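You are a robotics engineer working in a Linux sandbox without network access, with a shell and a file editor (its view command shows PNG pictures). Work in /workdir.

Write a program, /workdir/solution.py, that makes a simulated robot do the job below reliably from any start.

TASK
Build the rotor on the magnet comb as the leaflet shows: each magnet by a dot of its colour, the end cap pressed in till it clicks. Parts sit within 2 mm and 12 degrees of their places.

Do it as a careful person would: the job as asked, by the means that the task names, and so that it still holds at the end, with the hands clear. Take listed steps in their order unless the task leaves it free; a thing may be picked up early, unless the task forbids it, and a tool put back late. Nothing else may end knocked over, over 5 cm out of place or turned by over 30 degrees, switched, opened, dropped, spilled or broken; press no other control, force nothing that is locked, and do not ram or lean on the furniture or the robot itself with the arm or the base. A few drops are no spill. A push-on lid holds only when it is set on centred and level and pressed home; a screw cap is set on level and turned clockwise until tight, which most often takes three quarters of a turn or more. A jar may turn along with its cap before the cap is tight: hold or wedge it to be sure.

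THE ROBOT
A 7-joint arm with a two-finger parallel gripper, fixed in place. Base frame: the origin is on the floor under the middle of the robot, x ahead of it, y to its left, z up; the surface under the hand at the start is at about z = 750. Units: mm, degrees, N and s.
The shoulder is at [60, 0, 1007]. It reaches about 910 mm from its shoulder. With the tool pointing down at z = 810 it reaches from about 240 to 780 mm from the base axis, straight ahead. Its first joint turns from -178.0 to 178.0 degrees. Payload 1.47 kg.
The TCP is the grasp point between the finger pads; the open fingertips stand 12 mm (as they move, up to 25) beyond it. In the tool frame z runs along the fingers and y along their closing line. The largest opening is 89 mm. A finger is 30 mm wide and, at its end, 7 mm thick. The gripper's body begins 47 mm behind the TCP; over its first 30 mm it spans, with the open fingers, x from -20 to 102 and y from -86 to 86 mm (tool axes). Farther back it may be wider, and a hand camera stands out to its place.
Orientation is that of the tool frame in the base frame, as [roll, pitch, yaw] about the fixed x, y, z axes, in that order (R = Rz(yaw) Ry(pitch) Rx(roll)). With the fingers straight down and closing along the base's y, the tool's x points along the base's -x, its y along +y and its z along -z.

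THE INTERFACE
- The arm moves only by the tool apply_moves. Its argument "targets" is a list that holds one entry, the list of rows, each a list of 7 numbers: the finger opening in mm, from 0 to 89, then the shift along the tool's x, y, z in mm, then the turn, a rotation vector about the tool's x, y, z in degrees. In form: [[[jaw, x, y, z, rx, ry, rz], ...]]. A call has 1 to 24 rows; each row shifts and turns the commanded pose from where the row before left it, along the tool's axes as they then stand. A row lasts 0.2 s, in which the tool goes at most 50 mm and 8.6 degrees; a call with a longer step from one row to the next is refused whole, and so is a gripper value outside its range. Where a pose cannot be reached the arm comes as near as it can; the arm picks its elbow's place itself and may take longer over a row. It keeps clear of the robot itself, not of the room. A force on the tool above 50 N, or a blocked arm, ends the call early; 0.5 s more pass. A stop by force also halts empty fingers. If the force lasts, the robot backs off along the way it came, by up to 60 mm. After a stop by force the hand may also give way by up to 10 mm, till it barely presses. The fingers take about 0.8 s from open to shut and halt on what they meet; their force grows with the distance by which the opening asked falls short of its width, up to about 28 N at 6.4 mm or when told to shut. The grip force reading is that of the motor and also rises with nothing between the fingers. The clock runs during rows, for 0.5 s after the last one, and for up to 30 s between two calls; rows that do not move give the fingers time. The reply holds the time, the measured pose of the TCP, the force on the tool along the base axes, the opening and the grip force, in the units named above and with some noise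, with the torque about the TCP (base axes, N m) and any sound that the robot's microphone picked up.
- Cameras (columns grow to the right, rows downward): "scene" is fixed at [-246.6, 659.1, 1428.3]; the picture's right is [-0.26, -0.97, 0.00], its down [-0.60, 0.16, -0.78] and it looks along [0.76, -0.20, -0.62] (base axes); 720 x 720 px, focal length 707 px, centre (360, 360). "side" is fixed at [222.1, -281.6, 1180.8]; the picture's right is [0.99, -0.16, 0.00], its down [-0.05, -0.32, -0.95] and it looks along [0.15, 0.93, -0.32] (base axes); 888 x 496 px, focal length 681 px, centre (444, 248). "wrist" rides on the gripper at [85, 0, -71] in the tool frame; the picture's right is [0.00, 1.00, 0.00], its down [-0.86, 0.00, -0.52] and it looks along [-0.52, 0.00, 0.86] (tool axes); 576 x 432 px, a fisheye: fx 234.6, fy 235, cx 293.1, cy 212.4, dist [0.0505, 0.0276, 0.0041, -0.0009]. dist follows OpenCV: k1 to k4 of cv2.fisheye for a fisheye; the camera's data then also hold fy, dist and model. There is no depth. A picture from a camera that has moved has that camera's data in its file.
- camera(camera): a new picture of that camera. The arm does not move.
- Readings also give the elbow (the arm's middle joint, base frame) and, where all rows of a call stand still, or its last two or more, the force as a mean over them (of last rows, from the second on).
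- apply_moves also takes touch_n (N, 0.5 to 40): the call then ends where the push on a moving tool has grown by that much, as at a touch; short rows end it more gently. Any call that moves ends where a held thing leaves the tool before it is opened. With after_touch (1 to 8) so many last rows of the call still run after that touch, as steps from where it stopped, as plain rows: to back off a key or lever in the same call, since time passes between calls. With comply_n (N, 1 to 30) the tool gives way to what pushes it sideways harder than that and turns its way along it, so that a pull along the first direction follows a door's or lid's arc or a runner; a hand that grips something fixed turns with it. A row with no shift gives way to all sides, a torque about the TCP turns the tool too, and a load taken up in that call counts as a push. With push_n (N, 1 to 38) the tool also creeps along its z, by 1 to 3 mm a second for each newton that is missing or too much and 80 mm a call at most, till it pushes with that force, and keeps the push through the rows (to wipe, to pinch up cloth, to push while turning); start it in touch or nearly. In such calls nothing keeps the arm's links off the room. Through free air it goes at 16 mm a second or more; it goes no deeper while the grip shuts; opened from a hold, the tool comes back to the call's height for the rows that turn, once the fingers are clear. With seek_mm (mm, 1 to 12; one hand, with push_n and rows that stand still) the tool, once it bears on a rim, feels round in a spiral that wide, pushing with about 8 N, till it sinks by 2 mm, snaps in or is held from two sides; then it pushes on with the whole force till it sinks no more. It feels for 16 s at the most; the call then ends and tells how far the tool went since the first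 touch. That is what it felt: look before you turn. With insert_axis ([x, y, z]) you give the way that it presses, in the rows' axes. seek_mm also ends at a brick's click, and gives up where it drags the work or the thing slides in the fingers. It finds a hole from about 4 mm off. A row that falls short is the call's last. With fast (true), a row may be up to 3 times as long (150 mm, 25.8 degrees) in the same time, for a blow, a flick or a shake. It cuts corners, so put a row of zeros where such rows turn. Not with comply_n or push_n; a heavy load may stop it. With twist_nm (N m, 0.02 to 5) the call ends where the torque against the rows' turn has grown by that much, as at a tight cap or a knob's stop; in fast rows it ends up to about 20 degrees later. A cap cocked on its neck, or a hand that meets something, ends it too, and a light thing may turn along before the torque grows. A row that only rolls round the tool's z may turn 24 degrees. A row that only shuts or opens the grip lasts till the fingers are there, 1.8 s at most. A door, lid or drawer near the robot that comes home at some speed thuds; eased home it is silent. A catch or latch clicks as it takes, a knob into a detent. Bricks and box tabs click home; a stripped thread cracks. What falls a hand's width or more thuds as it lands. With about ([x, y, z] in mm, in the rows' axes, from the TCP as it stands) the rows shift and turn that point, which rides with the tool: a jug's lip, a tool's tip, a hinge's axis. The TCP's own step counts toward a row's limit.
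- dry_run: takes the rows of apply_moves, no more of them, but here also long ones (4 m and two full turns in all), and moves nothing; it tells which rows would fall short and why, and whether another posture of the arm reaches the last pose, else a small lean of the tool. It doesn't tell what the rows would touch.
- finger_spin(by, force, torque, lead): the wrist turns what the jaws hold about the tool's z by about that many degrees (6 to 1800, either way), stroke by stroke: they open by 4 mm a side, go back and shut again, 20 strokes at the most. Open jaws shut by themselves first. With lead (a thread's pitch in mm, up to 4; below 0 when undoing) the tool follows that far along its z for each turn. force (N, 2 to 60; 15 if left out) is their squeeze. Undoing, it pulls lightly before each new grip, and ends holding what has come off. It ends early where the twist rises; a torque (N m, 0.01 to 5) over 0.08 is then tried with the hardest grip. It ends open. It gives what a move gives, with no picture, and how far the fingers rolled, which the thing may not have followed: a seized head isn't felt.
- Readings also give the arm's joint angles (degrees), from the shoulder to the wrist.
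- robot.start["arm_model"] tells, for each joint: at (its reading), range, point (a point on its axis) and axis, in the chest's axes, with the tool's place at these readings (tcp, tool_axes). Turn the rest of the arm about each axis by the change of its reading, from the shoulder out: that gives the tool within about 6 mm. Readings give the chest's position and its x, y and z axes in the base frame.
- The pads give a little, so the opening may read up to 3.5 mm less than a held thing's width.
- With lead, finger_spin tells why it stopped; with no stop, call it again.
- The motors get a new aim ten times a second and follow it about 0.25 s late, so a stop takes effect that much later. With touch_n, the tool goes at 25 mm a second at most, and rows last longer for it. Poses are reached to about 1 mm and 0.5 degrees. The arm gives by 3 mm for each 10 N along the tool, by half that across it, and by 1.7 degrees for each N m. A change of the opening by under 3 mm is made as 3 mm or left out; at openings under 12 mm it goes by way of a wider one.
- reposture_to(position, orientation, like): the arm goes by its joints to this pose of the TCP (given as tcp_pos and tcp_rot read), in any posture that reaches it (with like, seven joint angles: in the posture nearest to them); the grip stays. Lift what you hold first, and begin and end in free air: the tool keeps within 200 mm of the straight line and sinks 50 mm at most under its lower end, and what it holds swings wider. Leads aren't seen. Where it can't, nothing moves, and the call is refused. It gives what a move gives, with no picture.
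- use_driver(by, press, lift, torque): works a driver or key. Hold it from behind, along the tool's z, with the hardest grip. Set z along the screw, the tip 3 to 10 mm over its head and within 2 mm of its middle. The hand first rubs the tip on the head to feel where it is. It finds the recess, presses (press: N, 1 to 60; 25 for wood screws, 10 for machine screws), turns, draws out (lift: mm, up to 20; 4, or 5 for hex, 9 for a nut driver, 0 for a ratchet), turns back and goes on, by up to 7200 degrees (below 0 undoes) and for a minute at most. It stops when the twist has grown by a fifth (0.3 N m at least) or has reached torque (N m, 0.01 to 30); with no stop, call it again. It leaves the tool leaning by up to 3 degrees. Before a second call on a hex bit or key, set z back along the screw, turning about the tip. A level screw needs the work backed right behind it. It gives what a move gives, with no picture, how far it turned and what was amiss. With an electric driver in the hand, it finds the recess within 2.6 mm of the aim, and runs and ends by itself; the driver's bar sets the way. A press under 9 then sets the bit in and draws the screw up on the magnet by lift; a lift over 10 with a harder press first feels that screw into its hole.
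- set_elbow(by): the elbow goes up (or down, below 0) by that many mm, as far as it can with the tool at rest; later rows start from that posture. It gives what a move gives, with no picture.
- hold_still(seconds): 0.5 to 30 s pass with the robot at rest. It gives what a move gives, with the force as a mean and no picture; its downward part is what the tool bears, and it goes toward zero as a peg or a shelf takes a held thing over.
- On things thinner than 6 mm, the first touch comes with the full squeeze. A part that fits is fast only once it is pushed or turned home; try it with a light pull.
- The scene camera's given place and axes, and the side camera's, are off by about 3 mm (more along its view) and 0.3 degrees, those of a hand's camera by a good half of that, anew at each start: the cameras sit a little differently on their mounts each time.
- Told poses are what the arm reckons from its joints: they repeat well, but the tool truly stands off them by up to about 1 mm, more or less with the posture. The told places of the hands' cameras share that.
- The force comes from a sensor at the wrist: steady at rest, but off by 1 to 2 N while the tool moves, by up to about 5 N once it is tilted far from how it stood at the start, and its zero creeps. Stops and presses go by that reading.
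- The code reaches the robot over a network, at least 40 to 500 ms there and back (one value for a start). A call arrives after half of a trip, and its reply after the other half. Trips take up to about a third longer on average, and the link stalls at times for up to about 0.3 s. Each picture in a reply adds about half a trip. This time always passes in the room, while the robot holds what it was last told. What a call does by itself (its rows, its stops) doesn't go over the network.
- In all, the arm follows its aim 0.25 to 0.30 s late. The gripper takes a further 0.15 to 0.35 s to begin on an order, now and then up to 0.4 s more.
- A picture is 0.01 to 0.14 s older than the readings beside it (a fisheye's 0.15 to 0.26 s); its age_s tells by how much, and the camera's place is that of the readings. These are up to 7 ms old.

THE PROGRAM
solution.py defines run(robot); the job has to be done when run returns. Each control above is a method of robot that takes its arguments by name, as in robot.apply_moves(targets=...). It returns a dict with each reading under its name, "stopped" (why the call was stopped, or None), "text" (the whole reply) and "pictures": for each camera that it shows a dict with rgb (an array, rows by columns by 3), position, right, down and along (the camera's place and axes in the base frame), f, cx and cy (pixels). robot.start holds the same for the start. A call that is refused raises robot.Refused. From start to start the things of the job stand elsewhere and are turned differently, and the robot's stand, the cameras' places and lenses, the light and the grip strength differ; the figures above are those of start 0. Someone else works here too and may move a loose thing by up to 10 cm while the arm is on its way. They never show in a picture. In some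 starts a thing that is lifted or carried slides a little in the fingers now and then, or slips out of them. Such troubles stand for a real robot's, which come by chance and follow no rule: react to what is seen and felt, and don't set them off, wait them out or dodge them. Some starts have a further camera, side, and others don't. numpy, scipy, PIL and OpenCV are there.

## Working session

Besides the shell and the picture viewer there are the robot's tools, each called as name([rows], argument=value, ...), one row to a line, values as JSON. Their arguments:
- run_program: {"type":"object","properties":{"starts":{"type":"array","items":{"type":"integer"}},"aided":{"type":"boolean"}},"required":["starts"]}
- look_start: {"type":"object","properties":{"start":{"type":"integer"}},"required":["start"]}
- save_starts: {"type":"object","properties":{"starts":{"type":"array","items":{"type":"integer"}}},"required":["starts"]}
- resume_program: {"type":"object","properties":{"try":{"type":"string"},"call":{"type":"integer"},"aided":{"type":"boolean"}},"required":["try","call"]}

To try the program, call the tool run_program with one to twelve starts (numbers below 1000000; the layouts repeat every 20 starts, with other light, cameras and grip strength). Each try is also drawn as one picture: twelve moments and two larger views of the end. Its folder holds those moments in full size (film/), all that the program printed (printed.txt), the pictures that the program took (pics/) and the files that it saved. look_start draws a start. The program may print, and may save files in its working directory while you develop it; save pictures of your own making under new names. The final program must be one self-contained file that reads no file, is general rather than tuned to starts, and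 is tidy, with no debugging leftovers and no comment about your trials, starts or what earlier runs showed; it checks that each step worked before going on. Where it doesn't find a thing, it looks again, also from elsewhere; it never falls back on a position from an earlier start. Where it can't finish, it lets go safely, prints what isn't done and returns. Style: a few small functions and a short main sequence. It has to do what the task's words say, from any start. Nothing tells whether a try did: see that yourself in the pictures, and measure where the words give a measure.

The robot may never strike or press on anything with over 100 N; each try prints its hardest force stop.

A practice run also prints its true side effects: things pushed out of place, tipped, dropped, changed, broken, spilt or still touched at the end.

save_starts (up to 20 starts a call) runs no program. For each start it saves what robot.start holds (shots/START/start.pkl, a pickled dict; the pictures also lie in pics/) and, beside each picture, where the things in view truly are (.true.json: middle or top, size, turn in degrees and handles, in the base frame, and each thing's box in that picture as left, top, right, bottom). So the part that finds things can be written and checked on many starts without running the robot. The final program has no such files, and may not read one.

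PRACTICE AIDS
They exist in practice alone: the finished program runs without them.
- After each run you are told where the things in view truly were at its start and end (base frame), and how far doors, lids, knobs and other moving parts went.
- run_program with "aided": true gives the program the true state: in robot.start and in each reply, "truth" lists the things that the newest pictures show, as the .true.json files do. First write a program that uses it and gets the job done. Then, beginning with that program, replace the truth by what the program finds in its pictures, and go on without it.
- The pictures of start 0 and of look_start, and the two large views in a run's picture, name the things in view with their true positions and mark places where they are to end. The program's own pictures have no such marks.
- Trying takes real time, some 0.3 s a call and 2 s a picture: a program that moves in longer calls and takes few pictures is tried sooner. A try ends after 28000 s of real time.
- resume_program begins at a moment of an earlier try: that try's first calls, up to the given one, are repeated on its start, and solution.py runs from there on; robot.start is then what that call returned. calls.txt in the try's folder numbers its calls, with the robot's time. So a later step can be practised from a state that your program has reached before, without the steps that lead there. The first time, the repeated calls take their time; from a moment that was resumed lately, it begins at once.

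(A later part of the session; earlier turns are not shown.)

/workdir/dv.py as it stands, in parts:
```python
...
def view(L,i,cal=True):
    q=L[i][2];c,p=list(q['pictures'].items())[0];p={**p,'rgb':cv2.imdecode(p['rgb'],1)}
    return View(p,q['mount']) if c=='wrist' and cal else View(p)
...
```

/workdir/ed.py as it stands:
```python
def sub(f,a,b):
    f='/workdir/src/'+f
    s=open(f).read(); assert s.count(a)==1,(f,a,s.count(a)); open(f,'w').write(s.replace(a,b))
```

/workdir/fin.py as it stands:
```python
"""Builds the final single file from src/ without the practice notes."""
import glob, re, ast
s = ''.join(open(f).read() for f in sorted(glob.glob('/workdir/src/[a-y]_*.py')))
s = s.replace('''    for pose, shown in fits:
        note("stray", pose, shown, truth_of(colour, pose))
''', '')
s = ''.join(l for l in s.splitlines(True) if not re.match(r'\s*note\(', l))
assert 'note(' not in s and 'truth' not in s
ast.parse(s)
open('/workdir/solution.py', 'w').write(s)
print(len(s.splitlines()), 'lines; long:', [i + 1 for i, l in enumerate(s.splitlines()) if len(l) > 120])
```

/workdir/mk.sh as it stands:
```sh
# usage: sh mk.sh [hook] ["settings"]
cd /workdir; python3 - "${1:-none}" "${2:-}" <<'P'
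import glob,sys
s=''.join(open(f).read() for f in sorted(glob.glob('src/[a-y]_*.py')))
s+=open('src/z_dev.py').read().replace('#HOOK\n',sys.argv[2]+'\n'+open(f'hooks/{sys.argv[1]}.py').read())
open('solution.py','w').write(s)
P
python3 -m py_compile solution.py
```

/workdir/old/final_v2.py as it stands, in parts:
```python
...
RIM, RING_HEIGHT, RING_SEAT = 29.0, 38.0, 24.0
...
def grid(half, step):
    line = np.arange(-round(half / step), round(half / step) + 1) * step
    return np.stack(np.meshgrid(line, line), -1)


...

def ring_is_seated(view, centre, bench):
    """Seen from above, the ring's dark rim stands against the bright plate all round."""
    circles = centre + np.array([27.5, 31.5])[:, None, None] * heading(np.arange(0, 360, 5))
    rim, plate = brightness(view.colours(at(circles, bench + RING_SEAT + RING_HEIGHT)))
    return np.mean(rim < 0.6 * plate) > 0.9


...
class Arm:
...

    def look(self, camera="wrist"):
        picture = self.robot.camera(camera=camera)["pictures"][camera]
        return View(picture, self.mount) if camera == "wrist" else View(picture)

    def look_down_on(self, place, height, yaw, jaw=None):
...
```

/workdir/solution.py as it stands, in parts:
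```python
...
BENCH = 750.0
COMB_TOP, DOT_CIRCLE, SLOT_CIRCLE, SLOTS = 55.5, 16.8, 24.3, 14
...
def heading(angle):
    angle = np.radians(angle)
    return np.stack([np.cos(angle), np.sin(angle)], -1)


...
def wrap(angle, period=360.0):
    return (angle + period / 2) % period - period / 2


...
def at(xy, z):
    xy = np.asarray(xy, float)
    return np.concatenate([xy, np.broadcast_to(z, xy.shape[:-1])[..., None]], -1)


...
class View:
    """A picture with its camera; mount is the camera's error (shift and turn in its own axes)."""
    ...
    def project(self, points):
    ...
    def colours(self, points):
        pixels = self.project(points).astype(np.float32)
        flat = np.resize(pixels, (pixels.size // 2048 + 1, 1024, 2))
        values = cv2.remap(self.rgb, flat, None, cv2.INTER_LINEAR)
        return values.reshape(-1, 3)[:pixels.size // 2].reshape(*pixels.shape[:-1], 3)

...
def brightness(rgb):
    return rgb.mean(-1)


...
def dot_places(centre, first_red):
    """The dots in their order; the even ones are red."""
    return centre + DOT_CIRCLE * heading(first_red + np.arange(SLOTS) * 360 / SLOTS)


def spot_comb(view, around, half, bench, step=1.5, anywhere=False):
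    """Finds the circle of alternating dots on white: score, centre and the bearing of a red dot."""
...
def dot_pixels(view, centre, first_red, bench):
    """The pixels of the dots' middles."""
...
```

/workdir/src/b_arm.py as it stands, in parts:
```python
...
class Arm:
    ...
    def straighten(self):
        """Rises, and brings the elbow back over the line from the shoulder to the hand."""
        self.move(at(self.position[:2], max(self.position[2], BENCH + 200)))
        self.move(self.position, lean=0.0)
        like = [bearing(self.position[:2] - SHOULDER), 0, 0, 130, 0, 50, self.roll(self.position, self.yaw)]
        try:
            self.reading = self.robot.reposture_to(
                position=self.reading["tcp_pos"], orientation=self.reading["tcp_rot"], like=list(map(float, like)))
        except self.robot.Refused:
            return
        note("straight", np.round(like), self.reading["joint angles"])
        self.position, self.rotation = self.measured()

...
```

```bash
cd /workdir && cat > rp.py <<'E'
import sys,glob,json,cv2,numpy as np
from solution import *
def load(p):
    j=json.load(open(p[:-4]+'.json')); j={k:(np.array(v) if isinstance(v,list) else v) for k,v in j.items()}
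    j['rgb']=cv2.imread(p)[...,::-1].copy(); return j
def calib(d):
    P=[load(p) for p in sorted(glob.glob(d+'/pics/*wrist.png'))]
    s,c,fr=spot_comb(View(P[1]),P[1]['position'][:2],120,BENCH,1.0)
    bench=np.median([p['position'][2] for p in P[2:10]])-100-71+0.0
    pics,pix=[],[]
    for p in P[2:10]:
        v=View(p); s,cc,f=spot_comb(v,c,30,bench,0.5,True)
        if s>0.09:
            f=fr+wrap(f-fr,720/SLOTS); pics.append(p); pix.append(dot_pixels(v,cc,f,bench))
    def misses(x):
        dots=at(dot_places(x[:2],x[2]),bench+COMB_TOP)
        seen=[View(p,x[3:]).project(dots)-q for p,q in zip(pics,pix)]
        return np.concatenate([np.ravel(seen),x[3:6]*0.2,x[6:]*2])
    fit=least_squares(misses,[*c,fr,*np.zeros(6)],loss='soft_l1',f_scale=0.5)
    return P,bench,fit.x,np.sqrt(np.mean(fit.fun[:-6]**2)),len(pics)
if __name__=='__main__':
    np.set_printoptions(suppress=True,precision=2,linewidth=200)
    P,bench,x,rms,n=calib('runs/042_start8154'); print(bench,x,rms,n)
    v=View(load('runs/042_start8154/pics/059_wrist.png'),x[3:])
    for r in np.arange(25,36,0.5):
        b=brightness(v.colours(at(x[:2]+r*heading(np.arange(0,360,20)),bench+62))); print(r,b.round())
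    circles = x[:2] + np.array([27.5, 31.5])[:, None, None] * heading(np.arange(0, 360, 5))
    rim, plate = brightness(v.colours(at(circles, bench + 62)))
    print(np.mean(rim<0.6*plate),(rim/plate))
E
python3 rp.py
```

```text
748.9 [565.45 410.4   19.33  -0.63   0.29   1.32   0.01   0.36   0.14] 0.30639789213364826 8
25.0 [21. 25. 26. 23. 27. 28. 26. 27. 30. 26. 21. 21. 68. 80. 22. 18. 26. 28.]
25.5 [23. 22. 22. 22. 26. 24. 21. 25. 27. 25. 23. 21. 48. 60. 22. 18. 25. 30.]
26.0 [23. 22. 23. 29. 33. 26. 25. 23. 27. 20. 23. 23. 32. 37. 21. 15. 20. 30.]
26.5 [27. 32. 46. 56. 61. 46. 36. 27. 27. 18. 21. 23. 25. 24. 17. 16. 18. 25.]
27.0 [ 38.  61.  97. 110. 111.  92.  67.  45.  36.  20.  22.  21.  24.  19.  19.  20.  20.  30.]
27.5 [ 72. 115. 152. 166. 167. 150. 123.  88.  57.  33.  27.  19.  22.  19.  21.  25.  29.  46.]
28.0 [130. 165. 188. 196. 201. 190. 182. 147.  98.  56.  34.  21.  21.  19.  25.  34.  55.  87.]
28.5 [174. 191. 199. 202. 208. 204. 213. 198. 150.  98.  50.  35.  25.  28.  42.  62. 102. 144.]
29.0 [192. 196. 203. 205. 210. 207. 221. 225. 202. 158.  92.  65.  44.  55.  76. 112. 157. 188.]
29.5 [197. 199. 203. 208. 209. 204. 221. 232. 231. 207. 140. 106.  87.  98. 123. 166. 196. 204.]
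30.0 [199. 199. 202. 204. 209. 205. 221. 233. 238. 230. 176. 145. 132. 149. 171. 201. 212. 207.]
30.5 [200. 198. 201. 205. 210. 206. 219. 232. 236. 235. 194. 169. 158. 180. 196. 214. 217. 208.]
31.0 [200. 199. 204. 204. 208. 205. 219. 233. 236. 236. 200. 175. 167. 193. 206. 215. 219. 212.]
31.5 [199. 200. 203. 204. 208. 205. 219. 232. 238. 235. 197. 173. 168. 196. 208. 216. 218. 210.]
32.0 [201. 199. 199. 203. 209. 204. 217. 232. 241. 237. 198. 174. 169. 197. 208. 215. 218. 212.]
32.5 [202. 199. 200. 203. 211. 206. 218. 235. 240. 239. 199. 175. 169. 195. 208. 217. 219. 212.]
33.0 [201. 202. 202. 202. 210. 206. 220. 236. 238. 238. 199. 178. 167. 196. 208. 218. 220. 211.]
33.5 [202. 203. 201. 199. 209. 209. 221. 237. 241. 237. 196. 178. 167. 197. 208. 219. 221. 211.]
34.0 [204. 203. 201. 200. 207. 212. 220. 236. 243. 238. 194. 177. 168. 197. 211. 221. 221. 213.]
34.5 [203. 201. 200. 201. 206. 212. 219. 236. 241. 240. 194. 177. 169. 197. 212. 222. 221. 214.]
35.0 [205. 199. 198. 199. 208. 209. 216. 235. 240. 241. 194. 178. 169. 196. 210. 221. 222. 214.]
35.5 [207. 200. 189. 197. 208. 206. 217. 234. 238. 240. 195. 177. 170. 194. 209. 219. 225. 213.]
0.7361111111111112 [0.36 0.39 0.43 0.51 0.58 0.63 0.64 0.71 0.75 0.76 0.81 0.81 0.81 0.84 0.79 0.82 0.8  0.75 0.73 0.73 0.74 0.67 0.64 0.61 0.56 0.49 0.43 0.34 0.38 0.32 0.27 0.23 0.24 0.22 0.19 0.16 0.14 0.15 0.13
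 0.11 0.13 0.12 0.12 0.13 0.11 0.11 0.14 0.14 0.13 0.12 0.1  0.09 0.09 0.08 0.08 0.09 0.1  0.11 0.1  0.1  0.11 0.1  0.11 0.12 0.13 0.15 0.16 0.19 0.22 0.23 0.26 0.31]
```

```bash
cd /workdir && cat > rp2.py <<'E'
from rp import *
np.set_printoptions(suppress=True,precision=2,linewidth=200)
def seat_pic(P,x,bench):
    # first plumb picture over the comb at travel height after the calibration
    for i,p in enumerate(P[10:],10):
        if np.linalg.norm(p['position'][:2]-x[:2])<6 and abs(p['position'][2]-bench-189)<6: return i
def edge(v,c,bench):
    a=np.arange(0,360,10); r=np.arange(25.5,33,0.1)
    b=brightness(v.colours(at(c+r[:,None,None]*heading(a),bench+62)))
    lo=b[:15].min(0); hi=b[-5:].mean(0)
    e=np.array([r[np.nonzero(b[:,k]<(lo[k]+hi[k])/2)[0].max()] for k in range(len(a))])
    A=np.c_[np.ones(len(a)),heading(a)]
    return np.linalg.lstsq(A,e,rcond=None)[0]
import multiprocessing as mp
def one(d):
    try:
        P,bench,x,rms,n=calib(d)
        i=seat_pic(P,x,bench); v=View(P[i],x[3:])
        s,c,fr=spot_comb(v,x[:2],30,bench,0.5,True)
        pix=dot_pixels(v,x[:2],x[2],bench); pred=v.project(at(dot_places(x[:2],x[2]),bench+COMB_TOP))
        circles = x[:2] + np.array([27.5, 31.5])[:, None, None] * heading(np.arange(0, 360, 5))
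        rim, plate = brightness(v.colours(at(circles, bench + 62)))
        return f"{d[5:]:16s} {bench:.1f} rms {rms:.2f} dots off px {(pix-pred).mean(0)} edge {edge(v,x[:2],bench)} share {np.mean(rim<0.6*plate):.2f} max {np.max(rim/plate):.2f} age {P[i]['age_s']}"
    except Exception as e: return f"{d} {e!r}"
D=sorted(sum([glob.glob(f'runs/{r}_start*') for r in sys.argv[1:]],[]))
with mp.Pool(4) as p:
    for l in p.imap(one,D): print(l)
E
ls runs | cut -d_ -f1 | uniq -c | tail -12; python3 rp2.py 042
```

```text
      1 031
      1 032
     10 033
      5 034
     10 035
      1 036
      1 037
      1 038
      1 039
      1 040
      8 041
     10 042
042_start8000    749.5 rms 0.37 dots off px [ 0.61 -0.35] edge [28.46  0.6   0.11] share 1.00 max 0.36 age 0.244
042_start8022    749.1 rms 0.53 dots off px [ 0.97 -0.44] edge [28.74  0.58 -0.27] share 1.00 max 0.28 age 0.169
042_start8044    749.5 rms 0.49 dots off px [-0.35  0.47] edge [28.49 -0.12  0.15] share 1.00 max 0.22 age 0.25
042_start8066    747.8 rms 0.14 dots off px [-0.4  -0.45] edge [26.24 -0.09 -0.05] share 0.00 max 1.03 age 0.231
042_start8088    749.2 rms 0.40 dots off px [ 0.41 -1.47] edge [28.71  0.93  0.58] share 1.00 max 0.41 age 0.199
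042_start8110    748.5 rms 0.36 dots off px [-0.11  0.08] edge [28.67  0.22  0.17] share 1.00 max 0.23 age 0.157
042_start8132    748.3 rms 0.16 dots off px [-0.42  0.86] edge [28.43 -0.27  0.04] share 1.00 max 0.25 age 0.19
042_start8154    748.9 rms 0.31 dots off px [0.94 2.7 ] edge [28.25 -0.45 -1.19] share 0.74 max 0.84 age 0.19
042_start8176    748.8 rms 0.34 dots off px [-0.06 -0.96] edge [28.74  0.48  0.15] share 1.00 max 0.20 age 0.169
042_start8199    749.1 rms 0.17 dots off px [0.46 0.19] edge [28.31  0.39 -0.16] share 1.00 max 0.38 age 0.244
```

```bash
cd /workdir && cat > solution.py <<'E'
def run(robot):
    print(robot.start["time_s"], robot.start["tcp_pos"], robot.start["tcp_rot"])
    for i in range(5):
        r = robot.camera(camera="wrist"); p = r["pictures"]["wrist"]
        print(r.get("time_s"), r.get("tcp_pos"), p["position"], p.get("age_s"))
        if i >= 2: robot.hold_still(seconds=0.5)
E
```

```text
(no output)
```

resume_program(try="042_start8154", call=47)

```text
start 8154: the program ran to its end; ended at 82 s after 8 calls; force stops 0; side effects: none; picture: runs/043_start8154/film.png
truly, at the start (base frame, mm): steel rotor ring middle [462.0, 531.0, 769.0], turned -42.0 degrees; red magnet blank middle [336.0, 481.0, 772.0], turned -45.0 degrees; red magnet blank middle [356.0, 461.0, 772.0], turned -45.0 degrees; red magnet blank middle [376.0, 441.0, 772.0], turned -45.0 degrees; red magnet blank middle [396.0, 422.0, 772.0], turned -45.0 degrees; red magnet blank middle [377.0, 502.0, 772.0], turned -45.0 degrees; red magnet blank middle [397.0, 482.0, 772.0], turned -45.0 degrees; red magnet blank middle [417.0, 463.0, 772.0], turned -45.0 degrees; blue magnet blank middle [577.0, 241.0, 772.0], turned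 -45.0 degrees; blue magnet blank middle [597.0, 221.0, 772.0], turned -45.0 degrees; blue magnet blank middle [617.0, 201.0, 772.0], turned -45.0 degrees; blue magnet blank middle [636.0, 181.0, 772.0], turned -45.0 degrees; blue magnet blank middle [618.0, 262.0, 772.0], turned -45.0 degrees; blue magnet blank middle [638.0, 242.0, 772.0], turned -45.0 degrees; blue magnet blank middle [658.0, 222.0, 772.0], turned -45.0 degrees; spoked end cap middle [723.0, 267.0, 761.0], turned 48.0 degrees
truly, at the end (base frame, mm): steel rotor ring middle [566.0, 411.0, 793.0], turned -47.0 degrees; red magnet blank middle [336.0, 481.0, 772.0], turned -45.0 degrees; red magnet blank middle [356.0, 461.0, 772.0], turned -45.0 degrees; red magnet blank middle [376.0, 441.0, 772.0], turned -45.0 degrees; red magnet blank middle [396.0, 422.0, 772.0], turned -45.0 degrees; red magnet blank middle [377.0, 502.0, 772.0], turned -45.0 degrees; red magnet blank middle [397.0, 482.0, 772.0], turned -45.0 degrees; red magnet blank middle [417.0, 463.0, 772.0], turned -45.0 degrees; blue magnet blank middle [577.0, 241.0, 772.0], turned -45.0 degrees; blue magnet blank middle [597.0, 221.0, 772.0], turned -45.0 degrees; blue magnet blank middle [617.0, 201.0, 772.0], turned -45.0 degrees; blue magnet blank middle [636.0, 181.0, 772.0], turned -45.0 degrees; blue magnet blank middle [618.0, 262.0, 772.0], turned -45.0 degrees; blue magnet blank middle [638.0, 242.0, 772.0], turned -45.0 degrees; blue magnet blank middle [658.0, 222.0, 772.0], turned -45.0 degrees; spoked end cap middle [723.0, 267.0, 761.0], turned 48.0 degrees
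78.2 [505.2, 350.1, 866.8] [-180.0, 0.0, 45.0]
None None [564.9 409.7 936.8] 0.19
None None [565.1 409.6 936.9] 0.18
None None [565.1 409.6 937. ] 0.179
None None [565.2 409.8 937.1] 0.192
None None [565.2 409.9 937.1] 0.194
```

```bash
cd /workdir && cp old/final_v2.py solution.py && ls runs/043_start8154/pics && cat > rp3.py <<'E'
from rp import *
np.set_printoptions(suppress=True,precision=2,linewidth=200)
P,bench,x,rms,n=calib('runs/042_start8154')
for f in ['runs/042_start8154/pics/059_wrist.png']+sorted(glob.glob('runs/043_start8154/pics/*wrist.png')):
    p=load(f); v=View(p,x[3:])
    pix=dot_pixels(v,x[:2],x[2],bench); pred=v.project(at(dot_places(x[:2],x[2]),bench+COMB_TOP))
    circles = x[:2] + np.array([27.5, 31.5])[:, None, None] * heading(np.arange(0, 360, 5))
    rim, plate = brightness(v.colours(at(circles, bench + 62)))
    print(f,p['position'],pix.mean(0),(pix-pred).mean(0),np.mean(rim<0.6*plate))
E
python3 rp3.py
```

```text
060_wrist.json
060_wrist.png
061_wrist.json
061_wrist.png
062_wrist.json
062_wrist.png
065_wrist.json
065_wrist.png
067_wrist.json
067_wrist.png
runs/042_start8154/pics/059_wrist.png [564.8 409.9 936.5] [293.71  81.8 ] [0.94 2.7 ] 0.7361111111111112
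runs/043_start8154/pics/060_wrist.png [564.9 409.7 936.8] [293.71  81.8 ] [1.42 2.71] 0.7361111111111112
runs/043_start8154/pics/061_wrist.png [565.1 409.6 936.9] [293.21  81.3 ] [1.35 2.  ] 0.9305555555555556
runs/043_start8154/pics/062_wrist.png [565.1 409.6 937. ] [292.54  79.59] [0.68 0.28] 1.0
runs/043_start8154/pics/065_wrist.png [565.2 409.8 937.1] [292.37  80.3 ] [0.38 0.56] 1.0
runs/043_start8154/pics/067_wrist.png [565.2 409.9 937.1] [292.44  80.29] [0.29 0.42] 1.0
```

```bash
cd /workdir && cp -r src old/src7 && grep -n "def look\b\|def look(" -A4 src/*.py && grep -n "def ring_is_seated" -A6 src/*.py && python3 - <<'E'
from ed import sub
import glob,os
def where(t):
    return [os.path.basename(f) for f in glob.glob('/workdir/src/*.py') if t in open(f).read()][0]
sub(where('def look(self'),'''    def look(self, camera="wrist"):
''','''    def look(self, camera="wrist"):
        """A picture is older than its readings, so the arm rests first."""
        self.robot.hold_still(seconds=0.5)
''')
sub(where('def ring_is_seated'),'''    circles = centre + np.array([27.5, 31.5])[:, None, None] * heading(np.arange(0, 360, 5))
    rim, plate = brightness(view.colours(at(circles, bench + RING_SEAT + RING_HEIGHT)))
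    return np.mean(rim < 0.6 * plate) > 0.9
''','''    centres = centre + grid(1.5, 0.5).reshape(-1, 1, 1, 2)
    circles = centres + np.array([27.5, 31.5])[:, None, None] * heading(np.arange(0, 360, 5))
    rim, plate = brightness(view.colours(at(circles, bench + RING_SEAT + RING_HEIGHT))).swapaxes(0, 1)
    return np.mean(rim < 0.6 * plate, axis=1).max() > 0.9
''')
E
python3 fin.py && diff old/final_v2.py solution.py
cat > rp4.py <<'E'
from rp import *
import multiprocessing as mp
def share(v,c,bench):
    centres = c + grid(1.5, 0.5).reshape(-1, 1, 1, 2)
    circles = centres + np.array([27.5, 31.5])[:, None, None] * heading(np.arange(0, 360, 5))
    rim, plate = brightness(v.colours(at(circles, bench + 62))).swapaxes(0, 1)
    return np.mean(rim < 0.6 * plate, axis=1).max()
def one(d):
    try:
        P,bench,x,rms,n=calib(d)
        I=[i for i,p in enumerate(P) if i>=10 and np.linalg.norm(p['position'][:2]-x[:2])<6 and abs(p['position'][2]-bench-189)<6]
        return f"{d[5:]:16s} "+" ".join(f"{i}:{share(View(P[i],x[3:]),x[:2],bench):.2f}" for i in I[:3])
    except Exception as e: return f"{d} {e!r}"
D=sorted(sum([glob.glob(f'runs/{r}_start*') for r in sys.argv[1:]],[]))
with mp.Pool(4) as p:
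    for l in p.imap(one,D): print(l)
E
python3 rp4.py 042 035 033
```

```text
src/b_arm.py:167:    def look(self, camera="wrist"):
src/b_arm.py-168-        picture = self.robot.camera(camera=camera)["pictures"][camera]
src/b_arm.py-169-        return View(picture, self.mount) if camera == "wrist" else View(picture)
src/b_arm.py-170-
src/b_arm.py-171-    def look_down_on(self, place, height, yaw, jaw=None):
src/a_vision.py:196:def ring_is_seated(view, centre, bench):
src/a_vision.py-197-    """Seen from above, the ring's dark rim stands against the bright plate all round."""
src/a_vision.py-198-    circles = centre + np.array([27.5, 31.5])[:, None, None] * heading(np.arange(0, 360, 5))
src/a_vision.py-199-    rim, plate = brightness(view.colours(at(circles, bench + RING_SEAT + RING_HEIGHT)))
src/a_vision.py-200-    return np.mean(rim < 0.6 * plate) > 0.9
src/a_vision.py-201-
src/a_vision.py-202-
1265 lines; long: []
198,200c198,201
<     circles = centre + np.array([27.5, 31.5])[:, None, None] * heading(np.arange(0, 360, 5))
<     rim, plate = brightness(view.colours(at(circles, bench + RING_SEAT + RING_HEIGHT)))
<     return np.mean(rim < 0.6 * plate) > 0.9
---
>     centres = centre + grid(1.5, 0.5).reshape(-1, 1, 1, 2)
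>     circles = centres + np.array([27.5, 31.5])[:, None, None] * heading(np.arange(0, 360, 5))
>     rim, plate = brightness(view.colours(at(circles, bench + RING_SEAT + RING_HEIGHT))).swapaxes(0, 1)
>     return np.mean(rim < 0.6 * plate, axis=1).max() > 0.9
568a570,571
>         """A picture is older than its readings, so the arm rests first."""
>         self.robot.hold_still(seconds=0.5)
033_start413     16:1.00 17:1.00 19:1.00
033_start434     16:1.00 17:1.00 19:1.00
033_start455     16:1.00 17:1.00 19:1.00
033_start476     16:1.00 17:1.00 19:1.00
033_start497     16:1.00 17:1.00 19:1.00
033_start518     16:0.28 20:1.00 21:1.00
033_start539     16:1.00 17:1.00 19:1.00
033_start560     16:1.00 17:1.00 19:1.00
033_start581     16:1.00 17:1.00 19:1.00
033_start602     16:1.00 17:1.00 19:1.00
035_start7001    16:1.00 17:1.00 19:1.00
035_start7023    16:1.00 17:1.00 19:1.00
035_start7046    16:1.00 17:1.00 19:1.00
035_start7068    16:1.00 17:1.00 19:1.00
035_start7090    16:1.00 17:1.00 19:1.00
035_start7112    16:1.00 17:1.00 19:1.00
035_start7133    16:1.00 17:1.00 19:1.00
035_start7157    16:1.00 17:1.00 19:1.00
035_start7179    16:1.00 17:1.00 19:1.00
035_start7194    16:1.00 17:1.00 19:1.00
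042_start8000    16:1.00 17:1.00 19:1.00
042_start8022    16:1.00 17:1.00 19:1.00
042_start8044    16:1.00 17:1.00 19:1.00
042_start8066    16:0.28 20:1.00 21:1.00
042_start8088    16:1.00 17:1.00 19:1.00
042_start8110    16:1.00 17:1.00 19:1.00
042_start8132    16:1.00 17:1.00 19:1.00
042_start8154    16:1.00
042_start8176    16:1.00 17:1.00 19:1.00
042_start8199    16:1.00 17:1.00 19:1.00
```

```bash
cd /workdir && for s in 8000 8022 8066 8088 8132 8199; do echo -n "$s: "; awk '{print $4}' runs/042_start$s/calls.txt | sed 's/apply_moves/m/;s/camera/C/;s/reposture_to/R/' | uniq -c | awk '{printf "%s%s ", ($1>1?$1:""), $2}'; echo; done
```

```text
8000: m C 6m C m C m C m C m C m C 2m C m C m C m C m C m C m C 3m C 9m C m C m C 68m C m C 13m C m C m C m C m C m C m C m C m C 16m C m C m C 3m R 15m C m C m C 13m C m C m C 46m R 44m C m C m C m C 3m C 25m C 12m C 2m 
8022: m C 7m C m C m C m C m C m C 2m C m C m C m C m C m C m C 3m C 9m C m C m C 85m C m C m C 85m C m C m C m C 3m C 9m C 13m C 2m 
8066: m C 6m C m C m C m C m C m C 2m C m C m C m C m C m C m C 3m C 6m C m C m C 3m C 9m C m C m C 44m C m C 37m C m C m C m C m C m C m C m C m C 16m C m C m C 3m R 15m C m C m C 13m C m C m C 85m C m C m C m C 3m C 9m C 12m C 2m 
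8088: m C 6m C m C m C m C m C m C 2m C m C m C m C m C m C m C 3m C 9m C m C m C 85m C m C m C 85m C m C m C m C 3m C 36m C 14m C 2m 
8132: m C 6m C m C m C m C m C m C 2m C m C m C m C m C m C m C 3m C 9m C m C m C 85m C m C m C 103m C m C m C m C 3m C 22m C 15m C 2m 
8199: m C 6m C m C m C m C m C m C 2m C m C m C m C m C m C m C 3m C 9m C m C m C 81m C m C m C m C m C m C m C m C m C 15m C m C m C 3m R 15m C m C m C 13m C m C m C 85m C m C m C m C 3m C 9m C 15m C 2m 
```

```bash
cd /workdir && cp solution.py old/final_v3.py && sh mk.sh && echo built
```

```text
built
```

run_program(starts=[8154,8088,8132,8000], aided=false)

```text
start 8154: the program ran to its end; ended at 512 s after 321 calls; force stops 0; side effects: none; picture: runs/044_start8154/film.png
truly, at the start (base frame, mm): steel rotor ring middle [462.0, 531.0, 769.0], turned -42.0 degrees; red magnet blank middle [336.0, 481.0, 772.0], turned -45.0 degrees; red magnet blank middle [356.0, 461.0, 772.0], turned -45.0 degrees; red magnet blank middle [376.0, 441.0, 772.0], turned -45.0 degrees; red magnet blank middle [396.0, 422.0, 772.0], turned -45.0 degrees; red magnet blank middle [377.0, 502.0, 772.0], turned -45.0 degrees; red magnet blank middle [397.0, 482.0, 772.0], turned -45.0 degrees; red magnet blank middle [417.0, 463.0, 772.0], turned -45.0 degrees; blue magnet blank middle [577.0, 241.0, 772.0], turned -45.0 degrees; blue magnet blank middle [597.0, 221.0, 772.0], turned -45.0 degrees; blue magnet blank middle [617.0, 201.0, 772.0], turned -45.0 degrees; blue magnet blank middle [636.0, 181.0, 772.0], turned -45.0 degrees; blue magnet blank middle [618.0, 262.0, 772.0], turned -45.0 degrees; blue magnet blank middle [638.0, 242.0, 772.0], turned -45.0 degrees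; blue magnet blank middle [658.0, 222.0, 772.0], turned -45.0 degrees; spoked end cap middle [723.0, 267.0, 761.0], turned 48.0 degrees
truly, at the end (base frame, mm): steel rotor ring middle [565.0, 410.0, 793.0], turned -47.0 degrees; red magnet blank middle [588.0, 418.0, 790.0], turned -69.0 degrees; red magnet blank middle [574.0, 433.0, 790.0], turned -18.0 degrees; red magnet blank middle [553.0, 431.0, 790.0], turned 32.0 degrees; red magnet blank middle [541.0, 413.0, 790.0], turned -96.0 degrees; red magnet blank middle [548.0, 393.0, 790.0], turned -44.0 degrees; red magnet blank middle [569.0, 387.0, 790.0], turned 6.0 degrees; red magnet blank middle [586.0, 397.0, 790.0], turned 58.0 degrees; blue magnet blank middle [583.0, 427.0, 790.0], turned -45.0 degrees; blue magnet blank middle [563.0, 434.0, 790.0], turned 11.0 degrees; blue magnet blank middle [545.0, 423.0, 790.0], turned 60.0 degrees; blue magnet blank middle [543.0, 402.0, 790.0], turned -72.0 degrees; blue magnet blank middle [558.0, 388.0, 790.0], turned -20.0 degrees; blue magnet blank middle [579.0, 390.0, 790.0], turned -148.0 degrees; blue magnet blank middle [589.0, 408.0, 790.0], turned -95.0 degrees; spoked end cap middle [565.0, 410.0, 818.0], turned 75.0 degrees
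[88] STOP stopped in row 4: the held thing left the tool; the commande ['take_magnet', 'lift', 'rise'] 4 [-184. -112.] 868.0
[101] STOP stopped in row 4: the held thing left the tool; the commande ['take_magnet', 'lift', 'rise'] 4 [-184. -113.] 868.0
[305] HUB 0.1 True
[311] HEARD snap
The rotor is built.
real 560

start 8088: the program ran to its end; ended at 480 s after 294 calls; force stops 0; side effects: none; picture: runs/044_start8088/film.png
truly, at the start (base frame, mm): steel rotor ring middle [483.0, 198.0, 769.0], turned 21.0 degrees; red magnet blank middle [337.0, 410.0, 772.0], turned -45.0 degrees; red magnet blank middle [356.0, 390.0, 772.0], turned -45.0 degrees; red magnet blank middle [376.0, 371.0, 772.0], turned -45.0 degrees; red magnet blank middle [396.0, 351.0, 772.0], turned -45.0 degrees; red magnet blank middle [378.0, 431.0, 772.0], turned -45.0 degrees; red magnet blank middle [397.0, 412.0, 772.0], turned -45.0 degrees; red magnet blank middle [417.0, 392.0, 772.0], turned -45.0 degrees; blue magnet blank middle [577.0, 170.0, 772.0], turned -45.0 degrees; blue magnet blank middle [597.0, 150.0, 772.0], turned -45.0 degrees; blue magnet blank middle [617.0, 130.0, 772.0], turned -45.0 degrees; blue magnet blank middle [636.0, 110.0, 772.0], turned -45.0 degrees; blue magnet blank middle [618.0, 191.0, 772.0], turned -45.0 degrees; blue magnet blank middle [638.0, 171.0, 772.0], turned -45.0 degrees; blue magnet blank middle [658.0, 151.0, 772.0], turned -45.0 degrees; spoked end cap middle [751.0, 181.0, 761.0], turned 110.0 degrees
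truly, at the end (base frame, mm): steel rotor ring middle [565.0, 339.0, 793.0], turned 45.0 degrees; red magnet blank middle [588.0, 348.0, 790.0], turned -68.0 degrees; red magnet blank middle [574.0, 362.0, 790.0], turned -26.0 degrees; red magnet blank middle [553.0, 360.0, 790.0], turned 31.0 degrees; red magnet blank middle [542.0, 342.0, 790.0], turned -96.0 degrees; red magnet blank middle [549.0, 323.0, 790.0], turned -45.0 degrees; red magnet blank middle [568.0, 316.0, 790.0], turned 6.0 degrees; red magnet blank middle [586.0, 327.0, 790.0], turned 52.0 degrees; blue magnet blank middle [583.0, 357.0, 790.0], turned -45.0 degrees; blue magnet blank middle [563.0, 363.0, 790.0], turned 12.0 degrees; blue magnet blank middle [545.0, 352.0, 790.0], turned 58.0 degrees; blue magnet blank middle [543.0, 332.0, 790.0], turned -72.0 degrees; blue magnet blank middle [558.0, 317.0, 790.0], turned -20.0 degrees; blue magnet blank middle [578.0, 319.0, 790.0], turned -148.0 degrees; blue magnet blank middle [590.0, 337.0, 790.0], turned -96.0 degrees; spoked end cap middle [565.0, 339.0, 818.0], turned 135.0 degrees
[279] HUB 0.2 True
[284] HEARD snap
The rotor is built.
real 526

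start 8132: the program ran to its end; ended at 544 s after 295 calls; force stops 0; side effects: none; picture: runs/044_start8132/film.png
truly, at the start (base frame, mm): steel rotor ring middle [398.0, 333.0, 769.0], turned 16.0 degrees; red magnet blank middle [301.0, 516.0, 772.0], turned -45.0 degrees; red magnet blank middle [321.0, 497.0, 772.0], turned -45.0 degrees; red magnet blank middle [341.0, 477.0, 772.0], turned -45.0 degrees; red magnet blank middle [360.0, 457.0, 772.0], turned -45.0 degrees; red magnet blank middle [342.0, 538.0, 772.0], turned -45.0 degrees; red magnet blank middle [362.0, 518.0, 772.0], turned -45.0 degrees; red magnet blank middle [382.0, 498.0, 772.0], turned -45.0 degrees; blue magnet blank middle [542.0, 276.0, 772.0], turned -45.0 degrees; blue magnet blank middle [561.0, 256.0, 772.0], turned -45.0 degrees; blue magnet blank middle [581.0, 236.0, 772.0], turned -45.0 degrees; blue magnet blank middle [601.0, 217.0, 772.0], turned -45.0 degrees; blue magnet blank middle [583.0, 297.0, 772.0], turned -45.0 degrees; blue magnet blank middle [602.0, 277.0, 772.0], turned -45.0 degrees; blue magnet blank middle [622.0, 258.0, 772.0], turned -45.0 degrees; spoked end cap middle [645.0, 351.0, 761.0], turned 86.0 degrees
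truly, at the end (base frame, mm): steel rotor ring middle [530.0, 445.0, 793.0], turned 21.0 degrees; red magnet blank middle [553.0, 454.0, 790.0], turned -72.0 degrees; red magnet blank middle [538.0, 468.0, 790.0], turned -20.0 degrees; red magnet blank middle [518.0, 466.0, 790.0], turned 32.0 degrees; red magnet blank middle [507.0, 448.0, 790.0], turned -96.0 degrees; red magnet blank middle [514.0, 429.0, 790.0], turned -45.0 degrees; red magnet blank middle [533.0, 422.0, 790.0], turned 4.0 degrees; red magnet blank middle [551.0, 433.0, 790.0], turned 58.0 degrees; blue magnet blank middle [547.0, 463.0, 790.0], turned -44.0 degrees; blue magnet blank middle [528.0, 469.0, 790.0], turned 6.0 degrees; blue magnet blank middle [510.0, 458.0, 790.0], turned 59.0 degrees; blue magnet blank middle [507.0, 438.0, 790.0], turned -72.0 degrees; blue magnet blank middle [522.0, 423.0, 790.0], turned -19.0 degrees; blue magnet blank middle [543.0, 425.0, 790.0], turned -149.0 degrees; blue magnet blank middle [554.0, 443.0, 790.0], turned -94.0 degrees; spoked end cap middle [530.0, 445.0, 818.0], turned 135.0 degrees
[279] HUB 0.2 True
[285] HEARD snap
The rotor is built.
real 588

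start 8000: the program ran to its end; ended at 494 s after 306 calls; force stops 0; side effects: none; picture: runs/044_start8000/film.png
truly, at the start (base frame, mm): steel rotor ring middle [318.0, 694.0, 769.0], turned -74.0 degrees; red magnet blank middle [230.0, 587.0, 772.0], turned -45.0 degrees; red magnet blank middle [250.0, 567.0, 772.0], turned -45.0 degrees; red magnet blank middle [270.0, 547.0, 772.0], turned -45.0 degrees; red magnet blank middle [290.0, 528.0, 772.0], turned -45.0 degrees; red magnet blank middle [271.0, 608.0, 772.0], turned -45.0 degrees; red magnet blank middle [291.0, 588.0, 772.0], turned -45.0 degrees; red magnet blank middle [311.0, 569.0, 772.0], turned -45.0 degrees; blue magnet blank middle [471.0, 347.0, 772.0], turned -45.0 degrees; blue magnet blank middle [491.0, 327.0, 772.0], turned -45.0 degrees; blue magnet blank middle [510.0, 307.0, 772.0], turned -45.0 degrees; blue magnet blank middle [530.0, 287.0, 772.0], turned -45.0 degrees; blue magnet blank middle [512.0, 368.0, 772.0], turned -45.0 degrees; blue magnet blank middle [532.0, 348.0, 772.0], turned -45.0 degrees; blue magnet blank middle [551.0, 328.0, 772.0], turned -45.0 degrees; spoked end cap middle [628.0, 401.0, 761.0], turned 132.0 degrees
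truly, at the end (base frame, mm): steel rotor ring middle [459.0, 516.0, 793.0], turned -109.0 degrees; red magnet blank middle [482.0, 524.0, 790.0], turned -71.0 degrees; red magnet blank middle [468.0, 539.0, 790.0], turned -20.0 degrees; red magnet blank middle [446.0, 537.0, 790.0], turned 33.0 degrees; red magnet blank middle [436.0, 519.0, 790.0], turned -97.0 degrees; red magnet blank middle [442.0, 499.0, 790.0], turned -45.0 degrees; red magnet blank middle [462.0, 492.0, 790.0], turned 5.0 degrees; red magnet blank middle [480.0, 504.0, 790.0], turned 60.0 degrees; blue magnet blank middle [476.0, 534.0, 790.0], turned -45.0 degrees; blue magnet blank middle [457.0, 540.0, 790.0], turned 2.0 degrees; blue magnet blank middle [439.0, 529.0, 790.0], turned 58.0 degrees; blue magnet blank middle [436.0, 509.0, 790.0], turned -71.0 degrees; blue magnet blank middle [451.0, 494.0, 790.0], turned -18.0 degrees; blue magnet blank middle [472.0, 496.0, 790.0], turned -149.0 degrees; blue magnet blank middle [483.0, 514.0, 790.0], turned -98.0 degrees; spoked end cap middle [459.0, 516.0, 818.0], turned -164.0 degrees
[293] HUB 0.1 True
[297] HEARD snap
The rotor is built.
real 551
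```

```bash
cd /workdir && python3 fin.py && cmp solution.py old/final_v3.py && python3 rp2.py 044; for s in 8154 8088 8132 8000; do echo -n "$s: "; awk '{print $4}' runs/044_start$s/calls.txt | grep -v hold_still | sed 's/apply_moves/m/;s/camera/C/;s/reposture_to/R/' | uniq -c | awk '{printf "%s%s ", ($1>1?$1:""), $2}'; echo; done
```

```text
1265 lines; long: []
044_start8000    749.5 rms 0.15 dots off px [ 0.27 -0.12] edge [28.57  0.17  0.21] share 1.00 max 0.23 age 0.238
044_start8088    749.6 rms 0.19 dots off px [-0.56  0.23] edge [28.68  0.04  0.08] share 1.00 max 0.20 age 0.185
044_start8132    748.5 rms 0.16 dots off px [0.35 0.28] edge [28.6   0.33 -0.27] share 1.00 max 0.26 age 0.217
044_start8154    748.9 rms 0.15 dots off px [ 0.04 -0.02] edge [28.46  0.11  0.24] share 1.00 max 0.26 age 0.193
8154: m C 6m C m C m C m C m C m C 2m C m C m C m C m C m C m C 3m C 9m C m C m C 20m C m C 8m C m C 73m C m C m C 85m C m C m C m C 3m C 10m C 15m C 2m 
8088: m C 6m C m C m C m C m C m C 2m C m C m C m C m C m C m C 3m C 9m C m C m C 85m C m C m C 85m C m C m C m C 3m C 10m C 14m C 2m 
8132: m C 6m C m C m C m C m C m C 2m C m C m C m C m C m C m C 3m C 9m C m C m C 85m C m C m C 85m C m C m C m C 3m C 10m C 15m C 2m 
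8000: m C 6m C m C m C m C m C m C 2m C m C m C m C m C m C m C 3m C 9m C m C m C 85m C m C m C 85m C m C m C m C 3m C 24m C 12m C 2m 
```

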